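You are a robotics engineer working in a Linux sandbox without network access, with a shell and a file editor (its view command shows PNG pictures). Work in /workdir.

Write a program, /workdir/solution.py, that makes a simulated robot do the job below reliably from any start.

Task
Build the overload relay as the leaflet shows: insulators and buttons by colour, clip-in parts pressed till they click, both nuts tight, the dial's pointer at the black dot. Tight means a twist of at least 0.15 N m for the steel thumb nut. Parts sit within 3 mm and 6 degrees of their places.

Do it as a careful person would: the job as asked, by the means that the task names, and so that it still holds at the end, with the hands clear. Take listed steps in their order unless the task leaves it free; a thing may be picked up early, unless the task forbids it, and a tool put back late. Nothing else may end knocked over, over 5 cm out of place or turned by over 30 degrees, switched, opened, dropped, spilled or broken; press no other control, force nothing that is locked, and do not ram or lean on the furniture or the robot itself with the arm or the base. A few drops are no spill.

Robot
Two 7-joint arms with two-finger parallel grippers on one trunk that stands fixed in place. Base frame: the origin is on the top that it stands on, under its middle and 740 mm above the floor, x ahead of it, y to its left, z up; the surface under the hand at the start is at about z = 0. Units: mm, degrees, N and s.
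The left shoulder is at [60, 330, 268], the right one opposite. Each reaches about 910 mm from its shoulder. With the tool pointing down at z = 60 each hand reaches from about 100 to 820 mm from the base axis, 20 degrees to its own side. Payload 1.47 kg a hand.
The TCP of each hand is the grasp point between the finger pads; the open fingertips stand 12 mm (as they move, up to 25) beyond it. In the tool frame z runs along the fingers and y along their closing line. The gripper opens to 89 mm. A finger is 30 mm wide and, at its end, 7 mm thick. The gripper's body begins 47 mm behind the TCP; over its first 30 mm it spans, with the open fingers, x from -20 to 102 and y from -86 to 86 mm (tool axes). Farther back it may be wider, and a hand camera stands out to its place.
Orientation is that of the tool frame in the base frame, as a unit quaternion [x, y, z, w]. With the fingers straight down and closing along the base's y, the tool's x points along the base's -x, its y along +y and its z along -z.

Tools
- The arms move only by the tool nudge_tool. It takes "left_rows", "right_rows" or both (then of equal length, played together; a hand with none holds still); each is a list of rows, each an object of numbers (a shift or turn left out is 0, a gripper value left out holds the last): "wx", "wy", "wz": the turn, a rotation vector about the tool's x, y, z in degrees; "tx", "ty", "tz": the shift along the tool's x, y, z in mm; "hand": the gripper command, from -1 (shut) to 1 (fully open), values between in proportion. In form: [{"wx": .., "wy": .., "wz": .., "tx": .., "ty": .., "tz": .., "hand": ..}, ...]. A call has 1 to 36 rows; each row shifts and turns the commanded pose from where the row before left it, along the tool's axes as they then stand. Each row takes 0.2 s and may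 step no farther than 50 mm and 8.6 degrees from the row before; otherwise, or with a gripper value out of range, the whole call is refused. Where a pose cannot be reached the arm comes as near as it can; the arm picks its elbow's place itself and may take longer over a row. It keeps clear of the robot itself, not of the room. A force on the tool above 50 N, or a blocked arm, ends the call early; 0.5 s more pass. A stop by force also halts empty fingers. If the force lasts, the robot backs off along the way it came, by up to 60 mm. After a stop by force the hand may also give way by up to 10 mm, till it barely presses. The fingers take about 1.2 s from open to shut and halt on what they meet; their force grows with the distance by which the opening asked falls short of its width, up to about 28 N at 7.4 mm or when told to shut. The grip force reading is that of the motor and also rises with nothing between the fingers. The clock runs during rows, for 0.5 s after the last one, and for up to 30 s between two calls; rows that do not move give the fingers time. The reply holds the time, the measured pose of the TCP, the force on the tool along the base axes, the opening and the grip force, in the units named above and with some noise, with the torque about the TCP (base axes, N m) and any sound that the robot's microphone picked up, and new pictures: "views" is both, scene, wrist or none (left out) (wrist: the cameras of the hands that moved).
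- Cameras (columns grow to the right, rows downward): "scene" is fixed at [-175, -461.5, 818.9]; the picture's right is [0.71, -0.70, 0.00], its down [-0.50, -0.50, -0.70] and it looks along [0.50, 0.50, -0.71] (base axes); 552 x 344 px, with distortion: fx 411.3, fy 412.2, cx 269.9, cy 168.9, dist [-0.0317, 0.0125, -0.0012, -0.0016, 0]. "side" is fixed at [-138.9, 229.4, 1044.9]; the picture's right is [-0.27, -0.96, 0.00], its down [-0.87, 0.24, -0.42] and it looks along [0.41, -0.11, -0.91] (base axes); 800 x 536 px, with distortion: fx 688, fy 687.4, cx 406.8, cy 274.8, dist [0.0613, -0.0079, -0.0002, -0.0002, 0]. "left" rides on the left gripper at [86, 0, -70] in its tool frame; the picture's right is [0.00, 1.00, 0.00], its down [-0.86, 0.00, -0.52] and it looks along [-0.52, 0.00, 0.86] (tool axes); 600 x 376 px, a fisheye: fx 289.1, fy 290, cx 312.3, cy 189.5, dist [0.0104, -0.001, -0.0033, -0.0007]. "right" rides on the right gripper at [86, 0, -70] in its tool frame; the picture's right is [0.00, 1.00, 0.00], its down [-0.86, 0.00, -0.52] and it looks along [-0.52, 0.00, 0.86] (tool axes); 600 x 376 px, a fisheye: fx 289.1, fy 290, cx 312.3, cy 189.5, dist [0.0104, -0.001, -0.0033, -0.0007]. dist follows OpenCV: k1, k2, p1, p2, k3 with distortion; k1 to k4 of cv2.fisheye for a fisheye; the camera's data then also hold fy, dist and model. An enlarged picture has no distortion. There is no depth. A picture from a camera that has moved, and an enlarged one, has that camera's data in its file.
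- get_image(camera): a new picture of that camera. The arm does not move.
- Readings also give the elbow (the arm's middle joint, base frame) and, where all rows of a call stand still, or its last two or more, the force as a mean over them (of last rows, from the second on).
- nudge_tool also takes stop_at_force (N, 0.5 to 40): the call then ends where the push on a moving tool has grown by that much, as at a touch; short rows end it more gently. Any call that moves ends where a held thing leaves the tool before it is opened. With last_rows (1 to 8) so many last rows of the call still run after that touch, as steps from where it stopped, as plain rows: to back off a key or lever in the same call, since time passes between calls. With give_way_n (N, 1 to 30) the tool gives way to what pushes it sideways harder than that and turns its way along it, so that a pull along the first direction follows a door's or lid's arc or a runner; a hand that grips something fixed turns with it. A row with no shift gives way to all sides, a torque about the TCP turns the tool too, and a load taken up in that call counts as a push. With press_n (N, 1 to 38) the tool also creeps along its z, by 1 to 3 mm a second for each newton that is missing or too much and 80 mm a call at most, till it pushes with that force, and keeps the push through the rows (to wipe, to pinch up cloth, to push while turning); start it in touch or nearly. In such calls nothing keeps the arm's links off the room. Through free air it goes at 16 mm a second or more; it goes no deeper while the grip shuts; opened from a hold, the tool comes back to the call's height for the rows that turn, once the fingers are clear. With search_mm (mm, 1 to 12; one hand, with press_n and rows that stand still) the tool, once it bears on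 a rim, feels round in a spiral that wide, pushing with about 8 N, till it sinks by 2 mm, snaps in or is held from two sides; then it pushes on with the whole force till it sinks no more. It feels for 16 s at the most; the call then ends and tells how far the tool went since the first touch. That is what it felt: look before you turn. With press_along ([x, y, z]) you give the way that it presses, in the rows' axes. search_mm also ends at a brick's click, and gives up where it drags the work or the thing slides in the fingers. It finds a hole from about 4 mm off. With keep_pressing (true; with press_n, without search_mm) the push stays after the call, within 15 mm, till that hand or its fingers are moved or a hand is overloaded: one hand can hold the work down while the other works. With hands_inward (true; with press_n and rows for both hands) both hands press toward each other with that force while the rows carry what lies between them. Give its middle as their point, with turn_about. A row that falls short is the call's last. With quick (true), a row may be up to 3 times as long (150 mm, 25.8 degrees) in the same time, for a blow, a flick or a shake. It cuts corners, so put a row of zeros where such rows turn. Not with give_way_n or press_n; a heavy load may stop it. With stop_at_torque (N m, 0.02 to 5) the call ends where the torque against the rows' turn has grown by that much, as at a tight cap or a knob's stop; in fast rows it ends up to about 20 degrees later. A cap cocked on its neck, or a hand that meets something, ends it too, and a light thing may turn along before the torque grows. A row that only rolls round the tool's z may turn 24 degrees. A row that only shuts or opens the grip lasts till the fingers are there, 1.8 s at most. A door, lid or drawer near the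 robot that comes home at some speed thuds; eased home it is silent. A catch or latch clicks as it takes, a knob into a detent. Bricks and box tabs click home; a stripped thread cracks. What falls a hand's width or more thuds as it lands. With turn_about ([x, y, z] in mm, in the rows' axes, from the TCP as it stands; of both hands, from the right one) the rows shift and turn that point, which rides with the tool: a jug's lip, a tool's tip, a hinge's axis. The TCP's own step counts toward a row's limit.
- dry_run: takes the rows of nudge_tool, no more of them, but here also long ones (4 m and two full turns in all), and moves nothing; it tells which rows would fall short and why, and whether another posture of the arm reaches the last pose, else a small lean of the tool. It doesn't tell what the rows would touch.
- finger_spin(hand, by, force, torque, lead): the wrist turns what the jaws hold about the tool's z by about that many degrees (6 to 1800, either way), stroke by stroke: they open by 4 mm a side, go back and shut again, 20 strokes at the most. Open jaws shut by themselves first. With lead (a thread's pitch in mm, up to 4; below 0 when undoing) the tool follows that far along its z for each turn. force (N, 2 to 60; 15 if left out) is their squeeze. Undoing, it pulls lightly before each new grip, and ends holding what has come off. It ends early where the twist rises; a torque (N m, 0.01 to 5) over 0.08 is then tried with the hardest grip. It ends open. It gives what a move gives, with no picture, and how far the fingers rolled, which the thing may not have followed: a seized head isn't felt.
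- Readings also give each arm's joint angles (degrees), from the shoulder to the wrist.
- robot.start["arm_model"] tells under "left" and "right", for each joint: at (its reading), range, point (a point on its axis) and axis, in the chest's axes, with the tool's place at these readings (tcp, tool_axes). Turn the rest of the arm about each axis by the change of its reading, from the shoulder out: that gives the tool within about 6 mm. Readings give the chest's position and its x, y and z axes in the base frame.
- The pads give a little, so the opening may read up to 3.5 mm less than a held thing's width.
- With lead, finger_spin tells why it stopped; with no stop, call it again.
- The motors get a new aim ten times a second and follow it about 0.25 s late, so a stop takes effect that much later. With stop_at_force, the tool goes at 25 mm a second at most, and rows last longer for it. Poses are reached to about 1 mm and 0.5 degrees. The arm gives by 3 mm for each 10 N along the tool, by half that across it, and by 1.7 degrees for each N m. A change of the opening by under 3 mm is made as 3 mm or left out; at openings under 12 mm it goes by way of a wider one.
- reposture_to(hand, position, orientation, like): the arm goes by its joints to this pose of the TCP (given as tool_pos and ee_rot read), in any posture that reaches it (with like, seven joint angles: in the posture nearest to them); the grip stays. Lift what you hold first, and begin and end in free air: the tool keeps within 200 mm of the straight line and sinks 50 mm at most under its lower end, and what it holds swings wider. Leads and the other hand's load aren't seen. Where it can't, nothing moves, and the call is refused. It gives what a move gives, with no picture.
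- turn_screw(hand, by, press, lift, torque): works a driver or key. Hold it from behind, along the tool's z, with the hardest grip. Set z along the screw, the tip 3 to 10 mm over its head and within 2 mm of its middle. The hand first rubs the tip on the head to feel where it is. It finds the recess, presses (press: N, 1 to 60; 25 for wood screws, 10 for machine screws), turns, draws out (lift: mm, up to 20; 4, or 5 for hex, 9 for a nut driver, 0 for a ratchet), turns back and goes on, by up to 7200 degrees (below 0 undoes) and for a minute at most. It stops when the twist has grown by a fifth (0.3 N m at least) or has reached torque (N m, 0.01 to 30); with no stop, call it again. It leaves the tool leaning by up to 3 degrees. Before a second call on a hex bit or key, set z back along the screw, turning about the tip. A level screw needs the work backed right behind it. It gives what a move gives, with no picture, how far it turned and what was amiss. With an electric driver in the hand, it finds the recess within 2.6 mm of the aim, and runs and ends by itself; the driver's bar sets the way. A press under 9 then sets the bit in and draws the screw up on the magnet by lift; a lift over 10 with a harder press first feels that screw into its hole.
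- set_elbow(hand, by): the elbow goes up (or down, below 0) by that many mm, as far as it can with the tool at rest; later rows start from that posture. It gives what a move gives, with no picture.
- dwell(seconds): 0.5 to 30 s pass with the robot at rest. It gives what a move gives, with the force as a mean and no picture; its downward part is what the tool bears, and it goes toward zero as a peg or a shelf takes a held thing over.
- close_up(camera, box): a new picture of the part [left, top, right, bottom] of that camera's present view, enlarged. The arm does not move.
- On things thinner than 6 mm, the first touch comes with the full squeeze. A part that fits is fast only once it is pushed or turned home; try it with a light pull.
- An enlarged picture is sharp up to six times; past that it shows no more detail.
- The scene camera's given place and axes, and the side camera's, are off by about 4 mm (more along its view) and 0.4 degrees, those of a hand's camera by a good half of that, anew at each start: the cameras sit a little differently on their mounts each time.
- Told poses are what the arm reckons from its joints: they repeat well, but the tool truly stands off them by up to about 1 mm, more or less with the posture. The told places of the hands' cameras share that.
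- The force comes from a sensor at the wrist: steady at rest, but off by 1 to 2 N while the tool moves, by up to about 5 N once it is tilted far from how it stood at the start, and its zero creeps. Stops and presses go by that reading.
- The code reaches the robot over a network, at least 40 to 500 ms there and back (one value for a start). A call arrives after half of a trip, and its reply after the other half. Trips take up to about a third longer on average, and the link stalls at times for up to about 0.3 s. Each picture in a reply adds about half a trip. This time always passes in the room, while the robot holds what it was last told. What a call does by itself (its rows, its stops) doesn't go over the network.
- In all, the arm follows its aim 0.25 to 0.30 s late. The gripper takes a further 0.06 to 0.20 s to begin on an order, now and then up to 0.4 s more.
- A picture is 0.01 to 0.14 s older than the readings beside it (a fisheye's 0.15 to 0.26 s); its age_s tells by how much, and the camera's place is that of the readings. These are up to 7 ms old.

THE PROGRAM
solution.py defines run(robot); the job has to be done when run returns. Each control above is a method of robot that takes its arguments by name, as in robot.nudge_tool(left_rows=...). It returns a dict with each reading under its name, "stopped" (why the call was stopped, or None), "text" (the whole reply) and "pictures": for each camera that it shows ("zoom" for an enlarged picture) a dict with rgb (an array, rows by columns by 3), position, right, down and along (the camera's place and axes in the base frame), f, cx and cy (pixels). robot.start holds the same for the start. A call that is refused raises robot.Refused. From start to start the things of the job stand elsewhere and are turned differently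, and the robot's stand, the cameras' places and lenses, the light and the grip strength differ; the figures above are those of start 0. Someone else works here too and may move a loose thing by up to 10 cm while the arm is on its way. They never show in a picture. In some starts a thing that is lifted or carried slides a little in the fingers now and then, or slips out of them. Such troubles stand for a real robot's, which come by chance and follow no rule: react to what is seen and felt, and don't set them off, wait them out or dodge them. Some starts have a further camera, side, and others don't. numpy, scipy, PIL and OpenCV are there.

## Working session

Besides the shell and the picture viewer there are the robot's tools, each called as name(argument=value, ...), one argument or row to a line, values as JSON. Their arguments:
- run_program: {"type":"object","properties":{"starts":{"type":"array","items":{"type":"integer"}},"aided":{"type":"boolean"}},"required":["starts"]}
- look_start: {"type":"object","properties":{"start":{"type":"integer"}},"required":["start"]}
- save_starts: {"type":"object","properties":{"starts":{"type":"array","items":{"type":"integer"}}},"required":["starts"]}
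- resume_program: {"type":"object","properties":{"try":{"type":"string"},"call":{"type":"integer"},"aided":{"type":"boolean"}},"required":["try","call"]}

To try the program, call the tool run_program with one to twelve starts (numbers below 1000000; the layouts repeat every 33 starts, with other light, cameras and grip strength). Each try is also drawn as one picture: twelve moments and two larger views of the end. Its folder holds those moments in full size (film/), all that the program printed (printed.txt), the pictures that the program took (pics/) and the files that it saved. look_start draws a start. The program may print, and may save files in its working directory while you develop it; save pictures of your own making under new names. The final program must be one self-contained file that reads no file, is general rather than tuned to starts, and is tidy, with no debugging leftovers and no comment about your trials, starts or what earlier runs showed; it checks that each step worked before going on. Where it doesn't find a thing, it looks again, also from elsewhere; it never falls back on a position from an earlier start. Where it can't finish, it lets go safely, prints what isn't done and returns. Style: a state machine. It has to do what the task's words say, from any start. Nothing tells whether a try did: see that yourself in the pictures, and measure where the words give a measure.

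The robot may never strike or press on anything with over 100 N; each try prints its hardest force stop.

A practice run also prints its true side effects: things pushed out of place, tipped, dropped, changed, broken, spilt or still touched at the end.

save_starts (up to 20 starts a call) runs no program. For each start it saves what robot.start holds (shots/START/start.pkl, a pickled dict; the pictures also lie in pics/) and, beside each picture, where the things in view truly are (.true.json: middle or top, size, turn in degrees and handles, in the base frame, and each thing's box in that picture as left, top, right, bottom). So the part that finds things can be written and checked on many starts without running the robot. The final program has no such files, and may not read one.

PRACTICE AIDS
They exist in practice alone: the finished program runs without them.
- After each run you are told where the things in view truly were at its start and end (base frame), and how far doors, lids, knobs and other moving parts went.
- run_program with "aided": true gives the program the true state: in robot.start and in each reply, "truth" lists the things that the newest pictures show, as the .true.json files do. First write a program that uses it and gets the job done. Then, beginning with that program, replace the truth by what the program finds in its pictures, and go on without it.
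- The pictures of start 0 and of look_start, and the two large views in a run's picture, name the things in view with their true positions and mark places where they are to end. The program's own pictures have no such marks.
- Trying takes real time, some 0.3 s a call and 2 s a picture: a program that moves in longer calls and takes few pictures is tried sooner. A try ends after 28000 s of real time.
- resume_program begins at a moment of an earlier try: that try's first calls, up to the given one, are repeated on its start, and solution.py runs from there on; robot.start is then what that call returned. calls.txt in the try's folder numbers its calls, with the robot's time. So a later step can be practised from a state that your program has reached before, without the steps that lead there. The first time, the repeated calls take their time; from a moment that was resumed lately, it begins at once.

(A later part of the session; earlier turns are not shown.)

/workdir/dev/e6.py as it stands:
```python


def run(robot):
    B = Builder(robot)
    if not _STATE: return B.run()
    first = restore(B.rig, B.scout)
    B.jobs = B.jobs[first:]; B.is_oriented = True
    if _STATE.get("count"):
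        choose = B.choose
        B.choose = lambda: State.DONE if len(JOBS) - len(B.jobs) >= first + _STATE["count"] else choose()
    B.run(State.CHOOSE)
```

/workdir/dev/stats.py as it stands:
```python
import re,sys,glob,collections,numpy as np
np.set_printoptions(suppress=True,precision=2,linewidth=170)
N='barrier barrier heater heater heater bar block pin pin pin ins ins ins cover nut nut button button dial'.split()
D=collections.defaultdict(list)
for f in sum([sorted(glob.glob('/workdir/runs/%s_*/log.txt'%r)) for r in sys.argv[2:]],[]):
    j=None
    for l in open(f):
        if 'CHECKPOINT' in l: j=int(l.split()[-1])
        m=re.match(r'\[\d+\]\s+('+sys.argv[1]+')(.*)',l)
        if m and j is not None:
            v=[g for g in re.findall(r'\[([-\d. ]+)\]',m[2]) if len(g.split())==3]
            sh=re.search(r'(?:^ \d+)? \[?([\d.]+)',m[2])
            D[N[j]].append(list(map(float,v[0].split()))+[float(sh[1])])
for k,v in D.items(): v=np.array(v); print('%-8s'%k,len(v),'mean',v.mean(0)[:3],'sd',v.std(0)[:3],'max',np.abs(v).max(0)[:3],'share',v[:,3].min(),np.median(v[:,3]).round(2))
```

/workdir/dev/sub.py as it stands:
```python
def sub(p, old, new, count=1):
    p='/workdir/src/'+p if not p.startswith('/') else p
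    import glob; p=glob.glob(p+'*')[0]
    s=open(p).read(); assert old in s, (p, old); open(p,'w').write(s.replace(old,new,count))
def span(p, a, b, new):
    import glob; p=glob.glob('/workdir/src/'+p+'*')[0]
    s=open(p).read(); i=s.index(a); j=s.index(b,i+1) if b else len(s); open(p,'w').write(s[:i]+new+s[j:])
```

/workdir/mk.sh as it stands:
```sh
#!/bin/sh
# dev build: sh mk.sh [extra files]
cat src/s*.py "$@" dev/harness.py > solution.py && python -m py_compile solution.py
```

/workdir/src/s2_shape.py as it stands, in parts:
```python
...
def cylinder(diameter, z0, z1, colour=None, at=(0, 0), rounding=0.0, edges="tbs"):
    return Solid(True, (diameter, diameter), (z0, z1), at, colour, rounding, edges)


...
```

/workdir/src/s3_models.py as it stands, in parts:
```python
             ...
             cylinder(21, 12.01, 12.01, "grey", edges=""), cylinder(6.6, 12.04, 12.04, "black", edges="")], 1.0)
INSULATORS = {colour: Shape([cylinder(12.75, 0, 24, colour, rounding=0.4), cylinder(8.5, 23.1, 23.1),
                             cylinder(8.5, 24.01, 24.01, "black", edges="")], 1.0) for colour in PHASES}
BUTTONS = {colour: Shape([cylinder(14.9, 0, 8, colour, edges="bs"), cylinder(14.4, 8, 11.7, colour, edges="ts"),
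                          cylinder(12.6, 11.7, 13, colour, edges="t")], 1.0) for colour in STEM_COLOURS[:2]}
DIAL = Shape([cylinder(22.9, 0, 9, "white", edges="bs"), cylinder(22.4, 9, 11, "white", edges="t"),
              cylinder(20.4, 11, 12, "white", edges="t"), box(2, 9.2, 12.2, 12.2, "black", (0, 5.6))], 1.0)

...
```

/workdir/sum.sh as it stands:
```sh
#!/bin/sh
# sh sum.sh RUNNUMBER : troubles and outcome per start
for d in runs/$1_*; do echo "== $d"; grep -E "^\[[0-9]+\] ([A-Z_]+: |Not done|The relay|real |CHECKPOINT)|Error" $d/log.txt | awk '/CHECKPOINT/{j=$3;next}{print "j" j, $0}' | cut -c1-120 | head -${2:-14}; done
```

```bash
cd /workdir && PYTHONPATH=dev python - <<'E'
from sub import *
sub('s3_models','cylinder(12.75, 0, 24','cylinder(12.6, 0, 24')
sub('s3_models','cylinder(8.5, 23.1, 23.1)','cylinder(8.4, 23.1, 23.1)')
sub('s3_models','cylinder(14.9, 0, 8, colour, edges="bs"), cylinder(14.4,','cylinder(14.8, 0, 8, colour, edges="bs"), cylinder(14.3,')
sub('s3_models','cylinder(12.6, 11.7, 13','cylinder(12.5, 11.7, 13')
sub('s3_models','cylinder(22.9, 0, 9, "white", edges="bs"), cylinder(22.4,','cylinder(23.1, 0, 9, "white", edges="bs"), cylinder(22.6,')
sub('s3_models','cylinder(20.4, 11, 12','cylinder(20.6, 11, 12')
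E
sh mk.sh dev/e6.py
```

```text
(no output)
```

run_program(
  starts=[99,102,103,106,107,108,109,110,111,113,114,115],
)

```text
start 99: the program ran to its end; ended at 1728 s after 1166 calls; force stops 0; side effects: none; picture: runs/028_start99/film.png
truly, at the start (base frame, mm): red insulator middle [181.0, -68.0, 6.0], turned 142.0 degrees; yellow insulator middle [147.0, -49.0, 6.0], turned -48.0 degrees; blue insulator middle [323.0, -12.0, 6.0], turned 18.0 degrees; red phase barrier middle [367.0, 442.0, 19.0], turned -89.0 degrees; red phase barrier middle [367.0, 398.0, 19.0], turned -89.0 degrees; white trip bar middle [319.0, 539.0, -2.0], turned 6.0 degrees; grey relay cover middle [404.0, -129.0, 13.0], turned 154.0 degrees; bimetal heater middle [290.0, 274.0, 3.0], turned 59.0 degrees; copper pin middle [254.0, -23.0, 29.0], turned -89.0 degrees; bimetal heater middle [410.0, 287.0, 3.0], turned -23.0 degrees; copper pin middle [255.0, -67.0, 29.0], turned -89.0 degrees; bimetal heater middle [155.0, 17.0, 3.0], turned 109.0 degrees; copper pin middle [255.0, -111.0, 29.0], turned -89.0 degrees; grey contact block middle [39.0, 185.0, 6.0], turned -87.0 degrees; steel thumb nut middle [118.0, -157.0, 0.0], turned -76.0 degrees; steel thumb nut middle [211.0, -320.0, 0.0], turned -147.0 degrees
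truly, at the end (base frame, mm): red insulator middle [245.0, 168.0, 41.0], turned 87.0 degrees; yellow insulator middle [246.0, 128.0, 41.0], turned -90.0 degrees; blue insulator middle [247.0, 88.0, 41.0], turned -116.0 degrees; red phase barrier middle [282.0, 148.0, 26.0], turned -89.0 degrees; red phase barrier middle [283.0, 108.0, 26.0], turned -89.0 degrees; white trip bar middle [282.0, 129.0, 48.0], turned 91.0 degrees; grey relay cover middle [301.0, 130.0, 49.0], turned -89.0 degrees; bimetal heater middle [282.0, 169.0, 31.0], turned 91.0 degrees; copper pin middle [245.0, 168.0, 36.0], turned -74.0 degrees; bimetal heater middle [283.0, 89.0, 31.0], turned 91.0 degrees; copper pin middle [246.0, 128.0, 36.0], turned 46.0 degrees; bimetal heater middle [282.0, 129.0, 31.0], turned -89.0 degrees; copper pin middle [247.0, 88.0, 36.0], turned -90.0 degrees; grey contact block middle [323.0, 127.0, 38.0], turned -89.0 degrees; steel thumb nut middle [322.0, 184.0, 65.0], turned 82.0 degrees; steel thumb nut middle [324.0, 74.0, 65.0], turned 27.0 degrees
The relay is built.

start 102: the program ran to its end; ended at 546 s after 366 calls; force stops 0; side effects: none; picture: runs/028_start102/film.png
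truly, at the start (base frame, mm): red insulator middle [263.0, -360.0, 2.0], turned 140.0 degrees; yellow insulator middle [254.0, -446.0, 2.0], turned 165.0 degrees; blue insulator middle [242.0, -282.0, 2.0], turned 99.0 degrees; red phase barrier middle [302.0, 154.0, 15.0], turned -86.0 degrees; red phase barrier middle [305.0, 110.0, 15.0], turned -86.0 degrees; white trip bar middle [61.0, -172.0, -6.0], turned -98.0 degrees; grey relay cover middle [333.0, -359.0, 10.0], turned 96.0 degrees; bimetal heater middle [171.0, -283.0, -1.0], turned 67.0 degrees; copper pin middle [211.0, -315.0, 25.0], turned -86.0 degrees; bimetal heater middle [359.0, 105.0, -1.0], turned -134.0 degrees; copper pin middle [214.0, -359.0, 25.0], turned -86.0 degrees; bimetal heater middle [379.0, -40.0, -1.0], turned -119.0 degrees; copper pin middle [216.0, -403.0, 25.0], turned -86.0 degrees; grey contact block middle [252.0, 2.0, 2.0], turned 151.0 degrees; steel thumb nut middle [161.0, -514.0, -4.0], turned -169.0 degrees; steel thumb nut middle [206.0, -473.0, -4.0], turned 98.0 degrees
truly, at the end (base frame, mm): red insulator middle [263.0, -360.0, 2.0], turned 140.0 degrees; yellow insulator middle [254.0, -446.0, 2.0], turned 165.0 degrees; blue insulator middle [242.0, -282.0, 2.0], turned 99.0 degrees; red phase barrier middle [231.0, -143.0, 22.0], turned -86.0 degrees; red phase barrier middle [234.0, -182.0, 22.0], turned -86.0 degrees; white trip bar middle [61.0, -172.0, -6.0], turned -98.0 degrees; grey relay cover middle [333.0, -359.0, 10.0], turned 96.0 degrees; bimetal heater middle [185.0, 76.0, 12.0], turned -120.0 degrees; copper pin middle [211.0, -315.0, 25.0], turned -86.0 degrees; bimetal heater middle [233.0, -162.0, 27.0], turned -86.0 degrees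; copper pin middle [214.0, -359.0, 25.0], turned -86.0 degrees; bimetal heater middle [230.0, -122.0, 27.0], turned -86.0 degrees; copper pin middle [216.0, -403.0, 25.0], turned -86.0 degrees; grey contact block middle [252.0, 2.0, 2.0], turned 151.0 degrees; steel thumb nut middle [161.0, -514.0, -4.0], turned -169.0 degrees; steel thumb nut middle [206.0, -473.0, -4.0], turned 98.0 degrees
Not done: heater, trip bar, contact block, copper pin, coppe

start 103: the program ran to its end; ended at 2137 s after 1259 calls; force stops 0; side effects: none; picture: runs/028_start103/film.png
truly, at the start (base frame, mm): red insulator middle [18.0, -141.0, 12.0], turned -115.0 degrees; yellow insulator middle [59.0, -230.0, 12.0], turned -127.0 degrees; blue insulator middle [118.0, -37.0, 12.0], turned 99.0 degrees; red phase barrier middle [344.0, 307.0, 25.0], turned -96.0 degrees; red phase barrier middle [340.0, 263.0, 25.0], turned -96.0 degrees; white trip bar middle [482.0, 231.0, 4.0], turned 89.0 degrees; grey relay cover middle [272.0, -195.0, 19.0], turned -99.0 degrees; bimetal heater middle [98.0, 12.0, 9.0], turned 81.0 degrees; copper pin middle [179.0, -142.0, 35.0], turned -96.0 degrees; bimetal heater middle [358.0, 114.0, 9.0], turned 31.0 degrees; copper pin middle [175.0, -186.0, 35.0], turned -96.0 degrees; bimetal heater middle [322.0, -28.0, 9.0], turned -34.0 degrees; copper pin middle [171.0, -230.0, 35.0], turned -96.0 degrees; grey contact block middle [236.0, 173.0, 12.0], turned -82.0 degrees; steel thumb nut middle [188.0, -361.0, 6.0], turned 7.0 degrees; steel thumb nut middle [153.0, -475.0, 6.0], turned 71.0 degrees
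truly, at the end (base frame, mm): red insulator middle [193.0, 48.0, 47.0], turned -163.0 degrees; yellow insulator middle [189.0, 8.0, 47.0], turned 106.0 degrees; blue insulator middle [185.0, -32.0, 47.0], turned 78.0 degrees; red phase barrier middle [228.0, 24.0, 32.0], turned -96.0 degrees; red phase barrier middle [224.0, -15.0, 32.0], turned -96.0 degrees; white trip bar middle [226.0, 5.0, 54.0], turned -96.0 degrees; grey relay cover middle [244.0, 3.0, 55.0], turned -95.0 degrees; bimetal heater middle [221.0, -35.0, 37.0], turned 84.0 degrees; copper pin middle [193.0, 48.0, 42.0], turned -94.0 degrees; bimetal heater middle [225.0, 5.0, 37.0], turned 84.0 degrees; copper pin middle [189.0, 9.0, 42.0], turned -95.0 degrees; bimetal heater middle [229.0, 45.0, 37.0], turned 84.0 degrees; copper pin middle [185.0, -31.0, 42.0], turned -94.0 degrees; grey contact block middle [265.0, -1.0, 44.0], turned -96.0 degrees; steel thumb nut middle [260.0, -54.0, 71.0], turned 107.0 degrees; steel thumb nut middle [271.0, 56.0, 71.0], turned -104.0 degrees
The relay is built.

start 106: the program ran to its end; ended at 1724 s after 1120 calls; force stops 0; side effects: none; picture: runs/028_start106/film.png
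truly, at the start (base frame, mm): red insulator middle [350.0, -242.0, 4.0], turned 154.0 degrees; yellow insulator middle [116.0, -170.0, 4.0], turned -152.0 degrees; blue insulator middle [193.0, -145.0, 4.0], turned 117.0 degrees; red phase barrier middle [416.0, 323.0, 17.0], turned -91.0 degrees; red phase barrier middle [415.0, 279.0, 17.0], turned -91.0 degrees; white trip bar middle [465.0, -69.0, -4.0], turned -113.0 degrees; grey relay cover middle [509.0, -282.0, 11.0], turned -39.0 degrees; bimetal heater middle [228.0, 45.0, 1.0], turned 26.0 degrees; copper pin middle [287.0, -138.0, 27.0], turned -91.0 degrees; bimetal heater middle [310.0, 303.0, 1.0], turned -17.0 degrees; copper pin middle [286.0, -182.0, 27.0], turned -91.0 degrees; bimetal heater middle [502.0, 210.0, 1.0], turned 22.0 degrees; copper pin middle [286.0, -226.0, 27.0], turned -91.0 degrees; grey contact block middle [334.0, 183.0, 4.0], turned 26.0 degrees; steel thumb nut middle [264.0, -352.0, -2.0], turned 123.0 degrees; steel thumb nut middle [173.0, -326.0, -2.0], turned -137.0 degrees
truly, at the end (base frame, mm): red insulator middle [285.0, 53.0, 39.0], turned -158.0 degrees; yellow insulator middle [284.0, 13.0, 39.0], turned 2.0 degrees; blue insulator middle [284.0, -27.0, 39.0], turned 72.0 degrees; red phase barrier middle [322.0, 33.0, 24.0], turned -91.0 degrees; red phase barrier middle [321.0, -7.0, 24.0], turned -91.0 degrees; white trip bar middle [320.0, 13.0, 46.0], turned -91.0 degrees; grey relay cover middle [340.0, 12.0, 47.0], turned -91.0 degrees; bimetal heater middle [321.0, 13.0, 29.0], turned 89.0 degrees; copper pin middle [285.0, 54.0, 34.0], turned 39.0 degrees; bimetal heater middle [320.0, -27.0, 29.0], turned 89.0 degrees; copper pin middle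 [285.0, 14.0, 34.0], turned 32.0 degrees; bimetal heater middle [322.0, 53.0, 29.0], turned -91.0 degrees; copper pin middle [284.0, -26.0, 34.0], turned 30.0 degrees; grey contact block middle [362.0, 10.0, 36.0], turned -91.0 degrees; steel thumb nut middle [363.0, 67.0, 63.0], turned -170.0 degrees; steel thumb nut middle [361.0, -43.0, 63.0], turned 168.0 degrees
The relay is built.

start 107: the program ran to its end; ended at 1850 s after 1192 calls; force stops 0; side effects: none; picture: runs/028_start107/film.png
truly, at the start (base frame, mm): red insulator middle [190.0, -113.0, 5.0], turned -168.0 degrees; yellow insulator middle [139.0, -225.0, 5.0], turned 34.0 degrees; blue insulator middle [196.0, -61.0, 5.0], turned 171.0 degrees; red phase barrier middle [371.0, 357.0, 18.0], turned -84.0 degrees; red phase barrier middle [375.0, 313.0, 18.0], turned -84.0 degrees; white trip bar middle [371.0, 212.0, -3.0], turned 94.0 degrees; grey relay cover middle [407.0, -149.0, 12.0], turned -87.0 degrees; bimetal heater middle [188.0, 37.0, 2.0], turned -167.0 degrees; copper pin middle [298.0, -116.0, 28.0], turned -84.0 degrees; bimetal heater middle [310.0, -72.0, 2.0], turned -119.0 degrees; copper pin middle [302.0, -160.0, 28.0], turned -84.0 degrees; bimetal heater middle [169.0, 247.0, 2.0], turned -33.0 degrees; copper pin middle [307.0, -203.0, 28.0], turned -84.0 degrees; grey contact block middle [303.0, 440.0, 5.0], turned -152.0 degrees; steel thumb nut middle [58.0, -166.0, -1.0], turned 32.0 degrees; steel thumb nut middle [232.0, -359.0, -1.0], turned -71.0 degrees
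truly, at the end (base frame, mm): red insulator middle [273.0, 74.0, 40.0], turned -41.0 degrees; yellow insulator middle [277.0, 34.0, 40.0], turned -80.0 degrees; blue insulator middle [281.0, -6.0, 40.0], turned 28.0 degrees; red phase barrier middle [316.0, 18.0, 25.0], turned -84.0 degrees; red phase barrier middle [312.0, 58.0, 25.0], turned 96.0 degrees; white trip bar middle [313.0, 38.0, 47.0], turned 96.0 degrees; grey relay cover middle [332.0, 40.0, 48.0], turned -85.0 degrees; bimetal heater middle [309.0, 78.0, 30.0], turned -84.0 degrees; copper pin middle [273.0, 74.0, 35.0], turned 21.0 degrees; bimetal heater middle [317.0, -2.0, 30.0], turned -84.0 degrees; copper pin middle [277.0, 34.0, 35.0], turned 22.0 degrees; bimetal heater middle [313.0, 38.0, 30.0], turned -84.0 degrees; copper pin middle [281.0, -5.0, 35.0], turned 21.0 degrees; grey contact block middle [354.0, 40.0, 37.0], turned -84.0 degrees; steel thumb nut middle [348.0, 97.0, 64.0], turned 173.0 degrees; steel thumb nut middle [359.0, -13.0, 64.0], turned -48.0 degrees
The relay is built.

start 108: the program ran to its end; ended at 1631 s after 1085 calls; force stops 0; side effects: none; picture: runs/028_start108/film.png
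truly, at the start (base frame, mm): red insulator middle [438.0, -31.0, 9.0], turned 72.0 degrees; yellow insulator middle [383.0, -190.0, 9.0], turned 121.0 degrees; blue insulator middle [272.0, -54.0, 3.0], turned 13.0 degrees; red phase barrier middle [386.0, 377.0, 22.0], turned -86.0 degrees; red phase barrier middle [389.0, 333.0, 22.0], turned -86.0 degrees; white trip bar middle [191.0, 173.0, 1.0], turned -133.0 degrees; grey relay cover middle [143.0, 9.0, 16.0], turned 13.0 degrees; bimetal heater middle [203.0, 292.0, 6.0], turned 173.0 degrees; copper pin middle [301.0, -94.0, 32.0], turned -86.0 degrees; bimetal heater middle [467.0, 31.0, 6.0], turned -100.0 degrees; copper pin middle [304.0, -138.0, 32.0], turned -86.0 degrees; bimetal heater middle [372.0, 216.0, 6.0], turned 106.0 degrees; copper pin middle [308.0, -182.0, 32.0], turned -86.0 degrees; grey contact block middle [296.0, 444.0, 9.0], turned -118.0 degrees; steel thumb nut middle [192.0, -96.0, 3.0], turned -142.0 degrees; steel thumb nut middle [270.0, -307.0, 3.0], turned -166.0 degrees
truly, at the end (base frame, mm): red insulator middle [282.0, 96.0, 44.0], turned -29.0 degrees; yellow insulator middle [285.0, 56.0, 44.0], turned -20.0 degrees; blue insulator middle [288.0, 17.0, 44.0], turned 106.0 degrees; red phase barrier middle [319.0, 79.0, 29.0], turned -85.0 degrees; red phase barrier middle [323.0, 39.0, 29.0], turned -86.0 degrees; white trip bar middle [321.0, 58.0, 51.0], turned -86.0 degrees; grey relay cover middle [339.0, 60.0, 52.0], turned -86.0 degrees; bimetal heater middle [324.0, 19.0, 34.0], turned -86.0 degrees; copper pin middle [282.0, 96.0, 39.0], turned 154.0 degrees; bimetal heater middle [318.0, 99.0, 34.0], turned -86.0 degrees; copper pin middle [285.0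, 57.0, 39.0], turned 168.0 degrees; bimetal heater middle [321.0, 59.0, 34.0], turned -86.0 degrees; copper pin middle [287.0, 17.0, 39.0], turned 153.0 degrees; grey contact block middle [362.0, 60.0, 41.0], turned -86.0 degrees; steel thumb nut middle [365.0, 7.0, 68.0], turned 48.0 degrees; steel thumb nut middle [358.0, 117.0, 68.0], turned -92.0 degrees
The relay is built.

start 109: the program ran to its end; ended at 2004 s after 1264 calls; force stops 0; side effects: none; picture: runs/028_start109/film.png
truly, at the start (base frame, mm): red insulator middle [363.0, -64.0, 10.0], turned -124.0 degrees; yellow insulator middle [348.0, -99.0, 10.0], turned -60.0 degrees; blue insulator middle [225.0, 44.0, 4.0], turned 4.0 degrees; red phase barrier middle [355.0, 482.0, 23.0], turned -86.0 degrees; red phase barrier middle [359.0, 438.0, 23.0], turned -86.0 degrees; white trip bar middle [145.0, 235.0, 2.0], turned -51.0 degrees; grey relay cover middle [444.0, -15.0, 18.0], turned 107.0 degrees; bimetal heater middle [335.0, 356.0, 7.0], turned -53.0 degrees; copper pin middle [272.0, 11.0, 33.0], turned -86.0 degrees; bimetal heater middle [163.0, 121.0, 7.0], turned -54.0 degrees; copper pin middle [275.0, -33.0, 33.0], turned -86.0 degrees; bimetal heater middle [56.0, 173.0, 7.0], turned 44.0 degrees; copper pin middle [278.0, -77.0, 33.0], turned -86.0 degrees; grey contact block middle [144.0, 459.0, 10.0], turned -138.0 degrees; steel thumb nut middle [427.0, -155.0, 4.0], turned -172.0 degrees; steel thumb nut middle [380.0, -252.0, 4.0], turned 146.0 degrees
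truly, at the end (base frame, mm): red insulator middle [251.0, 201.0, 45.0], turned -71.0 degrees; yellow insulator middle [254.0, 162.0, 45.0], turned -159.0 degrees; blue insulator middle [257.0, 122.0, 45.0], turned 11.0 degrees; red phase barrier middle [289.0, 184.0, 30.0], turned -86.0 degrees; red phase barrier middle [292.0, 144.0, 30.0], turned 95.0 degrees; white trip bar middle [290.0, 164.0, 52.0], turned -85.0 degrees; grey relay cover middle [309.0, 166.0, 54.0], turned -85.0 degrees; bimetal heater middle [288.0, 204.0, 35.0], turned -85.0 degrees; copper pin middle [251.0, 202.0, 40.0], turned -58.0 degrees; bimetal heater middle [294.0, 125.0, 35.0], turned -86.0 degrees; copper pin middle [254.0, 162.0, 40.0], turned -56.0 degrees; bimetal heater middle [291.0, 165.0, 35.0], turned -85.0 degrees; copper pin middle [257.0, 122.0, 40.0], turned -176.0 degrees; grey contact block middle [331.0, 166.0, 43.0], turned -86.0 degrees; steel thumb nut middle [335.0, 113.0, 69.0], turned -134.0 degrees; steel thumb nut middle [327.0, 223.0, 69.0], turned -142.0 degrees
The relay is built.

start 110: the program ran to its end; ended at 361 s after 269 calls; force stops 0; side effects: none; picture: runs/028_start110/film.png
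truly, at the start (base frame, mm): red insulator middle [176.0, -182.0, 10.0], turned -79.0 degrees; yellow insulator middle [46.0, -188.0, 2.0], turned 105.0 degrees; blue insulator middle [123.0, -91.0, 2.0], turned -32.0 degrees; red phase barrier middle [345.0, 286.0, 15.0], turned -93.0 degrees; red phase barrier middle [343.0, 242.0, 15.0], turned -93.0 degrees; white trip bar middle [429.0, 399.0, -6.0], turned -30.0 degrees; grey relay cover middle [318.0, -210.0, 10.0], turned 85.0 degrees; bimetal heater middle [355.0, -96.0, -1.0], turned -117.0 degrees; copper pin middle [204.0, -172.0, 25.0], turned -93.0 degrees; bimetal heater middle [54.0, 104.0, -1.0], turned 135.0 degrees; copper pin middle [202.0, -216.0, 25.0], turned -93.0 degrees; bimetal heater middle [115.0, 89.0, -1.0], turned -27.0 degrees; copper pin middle [200.0, -259.0, 25.0], turned -93.0 degrees; grey contact block middle [37.0, 205.0, 2.0], turned -157.0 degrees; steel thumb nut middle [224.0, -390.0, -3.0], turned -135.0 degrees; steel thumb nut middle [277.0, -444.0, -3.0], turned -5.0 degrees
truly, at the end (base frame, mm): red insulator middle [176.0, -182.0, 10.0], turned -79.0 degrees; yellow insulator middle [46.0, -188.0, 2.0], turned 105.0 degrees; blue insulator middle [123.0, -91.0, 2.0], turned -32.0 degrees; red phase barrier middle [244.0, -2.0, 22.0], turned 87.0 degrees; red phase barrier middle [363.0, -57.0, -8.0], turned 98.0 degrees; white trip bar middle [429.0, 399.0, -6.0], turned -30.0 degrees; grey relay cover middle [318.0, -210.0, 10.0], turned 85.0 degrees; bimetal heater middle [358.0, -98.0, -1.0], turned -120.0 degrees; copper pin middle [204.0, -172.0, 25.0], turned -93.0 degrees; bimetal heater middle [54.0, 104.0, -1.0], turned 135.0 degrees; copper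 pin middle [202.0, -216.0, 25.0], turned -93.0 degrees; bimetal heater middle [115.0, 89.0, -1.0], turned -27.0 degrees; copper pin middle [200.0, -259.0, 25.0], turned -93.0 degrees; grey contact block middle [37.0, 205.0, 2.0], turned -157.0 degrees; steel thumb nut middle [224.0, -390.0, -3.0], turned -135.0 degrees; steel thumb nut middle [277.0, -444.0, -3.0], turned -5.0 degrees
Not done: barrier, heater, heater, heater, trip bar, contact

start 111: the program ran to its end; ended at 1724 s after 1161 calls; force stops 0; side effects: none; picture: runs/028_start111/film.png
truly, at the start (base frame, mm): red insulator middle [236.0, -72.0, 18.0], turned 155.0 degrees; yellow insulator middle [264.0, -157.0, 4.0], turned 4.0 degrees; blue insulator middle [256.0, 32.0, 20.0], turned -112.0 degrees; red phase barrier middle [427.0, 421.0, 23.0], turned -95.0 degrees; red phase barrier middle [423.0, 377.0, 23.0], turned -95.0 degrees; white trip bar middle [534.0, 479.0, 2.0], turned -66.0 degrees; grey relay cover middle [358.0, -106.0, 17.0], turned 76.0 degrees; bimetal heater middle [321.0, 226.0, 7.0], turned -53.0 degrees; copper pin middle [268.0, -30.0, 33.0], turned -95.0 degrees; bimetal heater middle [150.0, 98.0, 7.0], turned 96.0 degrees; copper pin middle [264.0, -74.0, 33.0], turned -95.0 degrees; bimetal heater middle [173.0, 183.0, 7.0], turned 178.0 degrees; copper pin middle [261.0, -118.0, 33.0], turned -95.0 degrees; grey contact block middle [49.0, 201.0, 10.0], turned 62.0 degrees; steel thumb nut middle [207.0, -229.0, 4.0], turned 52.0 degrees; steel thumb nut middle [171.0, -282.0, 4.0], turned 110.0 degrees
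truly, at the end (base frame, mm): red insulator middle [279.0, 160.0, 45.0], turned -122.0 degrees; yellow insulator middle [275.0, 121.0, 45.0], turned -70.0 degrees; blue insulator middle [272.0, 80.0, 45.0], turned 3.0 degrees; red phase barrier middle [314.0, 137.0, 30.0], turned 85.0 degrees; red phase barrier middle [310.0, 97.0, 30.0], turned -95.0 degrees; white trip bar middle [312.0, 118.0, 52.0], turned 85.0 degrees; grey relay cover middle [331.0, 115.0, 53.0], turned -95.0 degrees; bimetal heater middle [308.0, 77.0, 35.0], turned -95.0 degrees; copper pin middle [279.0, 160.0, 40.0], turned 24.0 degrees; bimetal heater middle [315.0, 157.0, 35.0], turned -95.0 degrees; copper pin middle [275.0, 120.0, 40.0], turned 25.0 degrees; bimetal heater middle [312.0, 117.0, 35.0], turned 85.0 degrees; copper pin middle [272.0, 81.0, 40.0], turned 24.0 degrees; grey contact block middle [352.0, 112.0, 42.0], turned -95.0 degrees; steel thumb nut middle [347.0, 59.0, 69.0], turned -42.0 degrees; steel thumb nut middle [357.0, 169.0, 69.0], turned -73.0 degrees
The relay is built.

start 113: the program ran to its end; ended at 1826 s after 1133 calls; force stops 0; side effects: none; picture: runs/028_start113/film.png
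truly, at the start (base frame, mm): red insulator middle [181.0, -145.0, -2.0], turned 87.0 degrees; yellow insulator middle [196.0, -178.0, 12.0], turned 28.0 degrees; blue insulator middle [115.0, 22.0, 4.0], turned 10.0 degrees; red phase barrier middle [428.0, 368.0, 17.0], turned -96.0 degrees; red phase barrier middle [423.0, 324.0, 17.0], turned -96.0 degrees; white trip bar middle [562.0, 322.0, -4.0], turned -35.0 degrees; grey relay cover middle [400.0, -179.0, 12.0], turned 98.0 degrees; bimetal heater middle [404.0, -55.0, 1.0], turned -89.0 degrees; copper pin middle [261.0, -80.0, 27.0], turned -96.0 degrees; bimetal heater middle [364.0, 222.0, 1.0], turned 172.0 degrees; copper pin middle [257.0, -124.0, 27.0], turned -96.0 degrees; bimetal heater middle [607.0, 248.0, 1.0], turned 98.0 degrees; copper pin middle [252.0, -168.0, 27.0], turned -96.0 degrees; grey contact block middle [240.0, 305.0, 4.0], turned 129.0 degrees; steel thumb nut middle [231.0, -283.0, -2.0], turned -34.0 degrees; steel thumb nut middle [64.0, -200.0, -2.0], turned -147.0 degrees
truly, at the end (base frame, mm): red insulator middle [275.0, 111.0, 39.0], turned 71.0 degrees; yellow insulator middle [271.0, 71.0, 39.0], turned 40.0 degrees; blue insulator middle [267.0, 31.0, 39.0], turned 47.0 degrees; red phase barrier middle [310.0, 87.0, 24.0], turned 84.0 degrees; red phase barrier middle [306.0, 47.0, 24.0], turned -96.0 degrees; white trip bar middle [308.0, 66.0, 46.0], turned -96.0 degrees; grey relay cover middle [327.0, 65.0, 48.0], turned -96.0 degrees; bimetal heater middle [312.0, 107.0, 29.0], turned 84.0 degrees; copper pin middle [275.0, 111.0, 34.0], turned -115.0 degrees; bimetal heater middle [303.0, 27.0, 29.0], turned 84.0 degrees; copper pin middle [271.0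, 71.0, 34.0], turned -81.0 degrees; bimetal heater middle [307.0, 67.0, 29.0], turned 84.0 degrees; copper pin middle [267.0, 31.0, 34.0], turned -126.0 degrees; grey contact block middle [348.0, 61.0, 37.0], turned -96.0 degrees; steel thumb nut middle [342.0, 8.0, 63.0], turned 117.0 degrees; steel thumb nut middle [353.0, 118.0, 63.0], turned 132.0 degrees
The relay is built.

start 114: the program ran to its end; ended at 2327 s after 1348 calls; force stops 0; side effects: none; picture: runs/028_start114/film.png
truly, at the start (base frame, mm): red insulator middle [84.0, -195.0, 10.0], turned 136.0 degrees; yellow insulator middle [118.0, -251.0, 10.0], turned -15.0 degrees; blue insulator middle [178.0, -46.0, 10.0], turned 93.0 degrees; red phase barrier middle [349.0, 272.0, 23.0], turned -83.0 degrees; red phase barrier middle [354.0, 229.0, 23.0], turned -83.0 degrees; white trip bar middle [239.0, 261.0, 2.0], turned 126.0 degrees; grey relay cover middle [488.0, -432.0, 18.0], turned -65.0 degrees; bimetal heater middle [303.0, 162.0, 7.0], turned -140.0 degrees; copper pin middle [283.0, -201.0, 33.0], turned -83.0 degrees; bimetal heater middle [351.0, 329.0, 7.0], turned -120.0 degrees; copper pin middle [289.0, -245.0, 33.0], turned -83.0 degrees; bimetal heater middle [438.0, -3.0, 7.0], turned 107.0 degrees; copper pin middle [294.0, -289.0, 33.0], turned -83.0 degrees; grey contact block middle [213.0, 128.0, 10.0], turned -24.0 degrees; steel thumb nut middle [209.0, -406.0, 4.0], turned -3.0 degrees; steel thumb nut middle [206.0, -366.0, 4.0], turned 5.0 degrees
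truly, at the end (base frame, mm): red insulator middle [257.0, -13.0, 45.0], turned 40.0 degrees; yellow insulator middle [262.0, -52.0, 45.0], turned -46.0 degrees; blue insulator middle [267.0, -92.0, 45.0], turned 30.0 degrees; red phase barrier middle [296.0, -28.0, 30.0], turned -83.0 degrees; red phase barrier middle [301.0, -68.0, 30.0], turned -83.0 degrees; white trip bar middle [298.0, -48.0, 52.0], turned -83.0 degrees; grey relay cover middle [317.0, -46.0, 54.0], turned -83.0 degrees; bimetal heater middle [298.0, -48.0, 35.0], turned 97.0 degrees; copper pin middle [257.0, -13.0, 40.0], turned -22.0 degrees; bimetal heater middle [293.0, -8.0, 35.0], turned 97.0 degrees; copper pin middle [262.0, -52.0, 40.0], turned 141.0 degrees; bimetal heater middle [302.0, -88.0, 35.0], turned 97.0 degrees; copper pin middle [266.0, -92.0, 40.0], turned -173.0 degrees; grey contact block middle [338.0, -45.0, 43.0], turned -83.0 degrees; steel thumb nut middle [332.0, 11.0, 69.0], turned -51.0 degrees; steel thumb nut middle [129.0, -430.0, 9.0], turned -177.0 degrees
Not done: thumb nut, red button, blue button, dial

start 115: the program ran to its end; ended at 1942 s after 1216 calls; force stops 0; side effects: none; picture: runs/028_start115/film.png
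truly, at the start (base frame, mm): red insulator middle [163.0, -266.0, 11.0], turned 7.0 degrees; yellow insulator middle [234.0, -406.0, 11.0], turned 19.0 degrees; blue insulator middle [199.0, -101.0, 11.0], turned 52.0 degrees; red phase barrier middle [422.0, 199.0, 24.0], turned -95.0 degrees; red phase barrier middle [418.0, 155.0, 24.0], turned -95.0 degrees; white trip bar middle [120.0, -86.0, 3.0], turned 121.0 degrees; grey relay cover middle [470.0, -403.0, 18.0], turned -130.0 degrees; bimetal heater middle [129.0, 144.0, 8.0], turned 22.0 degrees; copper pin middle [265.0, -253.0, 34.0], turned -95.0 degrees; bimetal heater middle [219.0, -27.0, 8.0], turned 68.0 degrees; copper pin middle [261.0, -296.0, 34.0], turned -95.0 degrees; bimetal heater middle [271.0, 67.0, 8.0], turned -8.0 degrees; copper pin middle [258.0, -340.0, 34.0], turned -95.0 degrees; grey contact block middle [449.0, -52.0, 11.0], turned -84.0 degrees; steel thumb nut middle [305.0, -367.0, 5.0], turned -101.0 degrees; steel thumb nut middle [318.0, -323.0, 5.0], turned -102.0 degrees
truly, at the end (base frame, mm): red insulator middle [275.0, -62.0, 46.0], turned -72.0 degrees; yellow insulator middle [271.0, -102.0, 46.0], turned -106.0 degrees; blue insulator middle [268.0, -142.0, 46.0], turned 168.0 degrees; red phase barrier middle [309.0, -85.0, 31.0], turned -95.0 degrees; red phase barrier middle [307.0, -125.0, 31.0], turned -95.0 degrees; white trip bar middle [307.0, -105.0, 53.0], turned 85.0 degrees; grey relay cover middle [327.0, -107.0, 54.0], turned -94.0 degrees; bimetal heater middle [311.0, -65.0, 36.0], turned 85.0 degrees; copper pin middle [275.0, -62.0, 41.0], turned -168.0 degrees; bimetal heater middle [308.0, -105.0, 36.0], turned 85.0 degrees; copper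 pin middle [272.0, -102.0, 41.0], turned -140.0 degrees; bimetal heater middle [305.0, -145.0, 36.0], turned -95.0 degrees; copper pin middle [268.0, -142.0, 41.0], turned 99.0 degrees; grey contact block middle [348.0, -110.0, 43.0], turned -94.0 degrees; steel thumb nut middle [344.0, -163.0, 70.0], turned -163.0 degrees; steel thumb nut middle [353.0, -53.0, 70.0], turned 123.0 degrees
The relay is built.
```

```bash
cd /workdir && sh sum.sh 028 8 | cut -c1-100
```

```text
== runs/028_start102
j4 [331] AIM: no free way for the arm
j4 [333] AIM: no free way for the arm
j4 [335] AIM: no free way for the arm
j4 [337] AIM: no free way for the arm
j4 [339] AIM: no free way for the arm
j4 [341] AIM: no free way for the arm
j4 [343] AIM: no free way for the arm
j4 [345] AIM: no free way for the arm
== runs/028_start103
j17 [1112] PICK: the left hand fell short
j17 [1130] PICK: the left hand fell short
j17 [1146] PICK: the left hand fell short
j18 [1242] The relay is built.
j18 [1242] real 2283 s, cpu 124 s, calls 1242, pictures 320
== runs/028_start106
j10 [555] PICK: the red insulator is not where it was
j15 [861] PICK: the left hand was stopped on its way
j18 [1107] The relay is built.
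j18 [1107] real 1925 s, cpu 84 s, calls 1107, pictures 288
== runs/028_start107
j0 [100] PICK: the left hand was stopped on its way
j11 [713] PICK: the left hand fell short
j12 [769] PICK: the blue insulator is not where it was
j18 [1176] The relay is built.
j18 [1176] real 1976 s, cpu 111 s, calls 1176, pictures 328
== runs/028_start108
j18 [1071] The relay is built.
j18 [1071] real 1827 s, cpu 97 s, calls 1071, pictures 283
== runs/028_start109
j18 [1260] The relay is built.
j18 [1260] real 2099 s, cpu 131 s, calls 1260, pictures 305
== runs/028_start110
j0 [79] AIM: the right arm was stopped on its way
j0 [97] PICK: the barrier is not where it was
j0 [110] PICK: the barrier is not where it was
j0 [124] PICK: the barrier is not where it was
j1 [206] PICK: no hand can take the barrier
j1 [214] PICK: no hand can take the barrier
j1 [219] PICK: no hand can take the barrier
j1 [224] PICK: no hand can take the barrier
== runs/028_start111
j18 [1149] The relay is built.
j18 [1149] real 1891 s, cpu 97 s, calls 1149, pictures 302
== runs/028_start113
j18 [1121] The relay is built.
j18 [1121] real 1999 s, cpu 99 s, calls 1121, pictures 298
== runs/028_start114
j1 [111] PICK: the right hand was stopped on its way
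j15 [942] AIM: the left arm was stopped on its way
j15 [1083] SEARCH: no thumb nut is to be seen
j15 [1204] SEARCH: no thumb nut is to be seen
j15 [1334] SEARCH: no thumb nut is to be seen
j15 [1336] Not done: thumb nut, red button, blue button, dial
j15 [1336] real 2148 s, cpu 151 s, calls 1336, pictures 419
== runs/028_start115
j1 [121] PICK: the left hand was stopped on its way
j2 [186] PICK: the heater is not where it was
j13 [838] INSERT: the cover does not go in
j18 [1203] The relay is built.
j18 [1203] real 2063 s, cpu 125 s, calls 1203, pictures 314
== runs/028_start99
j2 [164] PICK: the heater is not where it was
j18 [1160] The relay is built.
j18 [1160] real 1900 s, cpu 98 s, calls 1160, pictures 298
```

```bash
cd /workdir && wc -l src/*.py && cat mk.sh sum.sh
```

```text
    88 src/s1_geom.py
   146 src/s2_shape.py
   101 src/s3_models.py
   102 src/s3_parts.py
   126 src/s4_vision.py
   147 src/s5_find.py
    84 src/s6_arm.py
   247 src/s7_plan.py
   233 src/s8_rig.py
   180 src/s9_sight.py
   133 src/sa_scout.py
   206 src/sb_carry.py
   227 src/sc_fit.py
   154 src/sd_main.py
  2174 total
#!/bin/sh
# dev build: sh mk.sh [extra files]
cat src/s*.py "$@" dev/harness.py > solution.py && python -m py_compile solution.py
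#!/bin/sh
# sh sum.sh RUNNUMBER : troubles and outcome per start
for d in runs/$1_*; do echo "== $d"; grep -E "^\[[0-9]+\] ([A-Z_]+: |Not done|The relay|real |CHECKPOINT)|Error" $d/log.txt | awk '/CHECKPOINT/{j=$3;next}{print "j" j, $0}' | cut -c1-120 | head -${2:-14}; done
```

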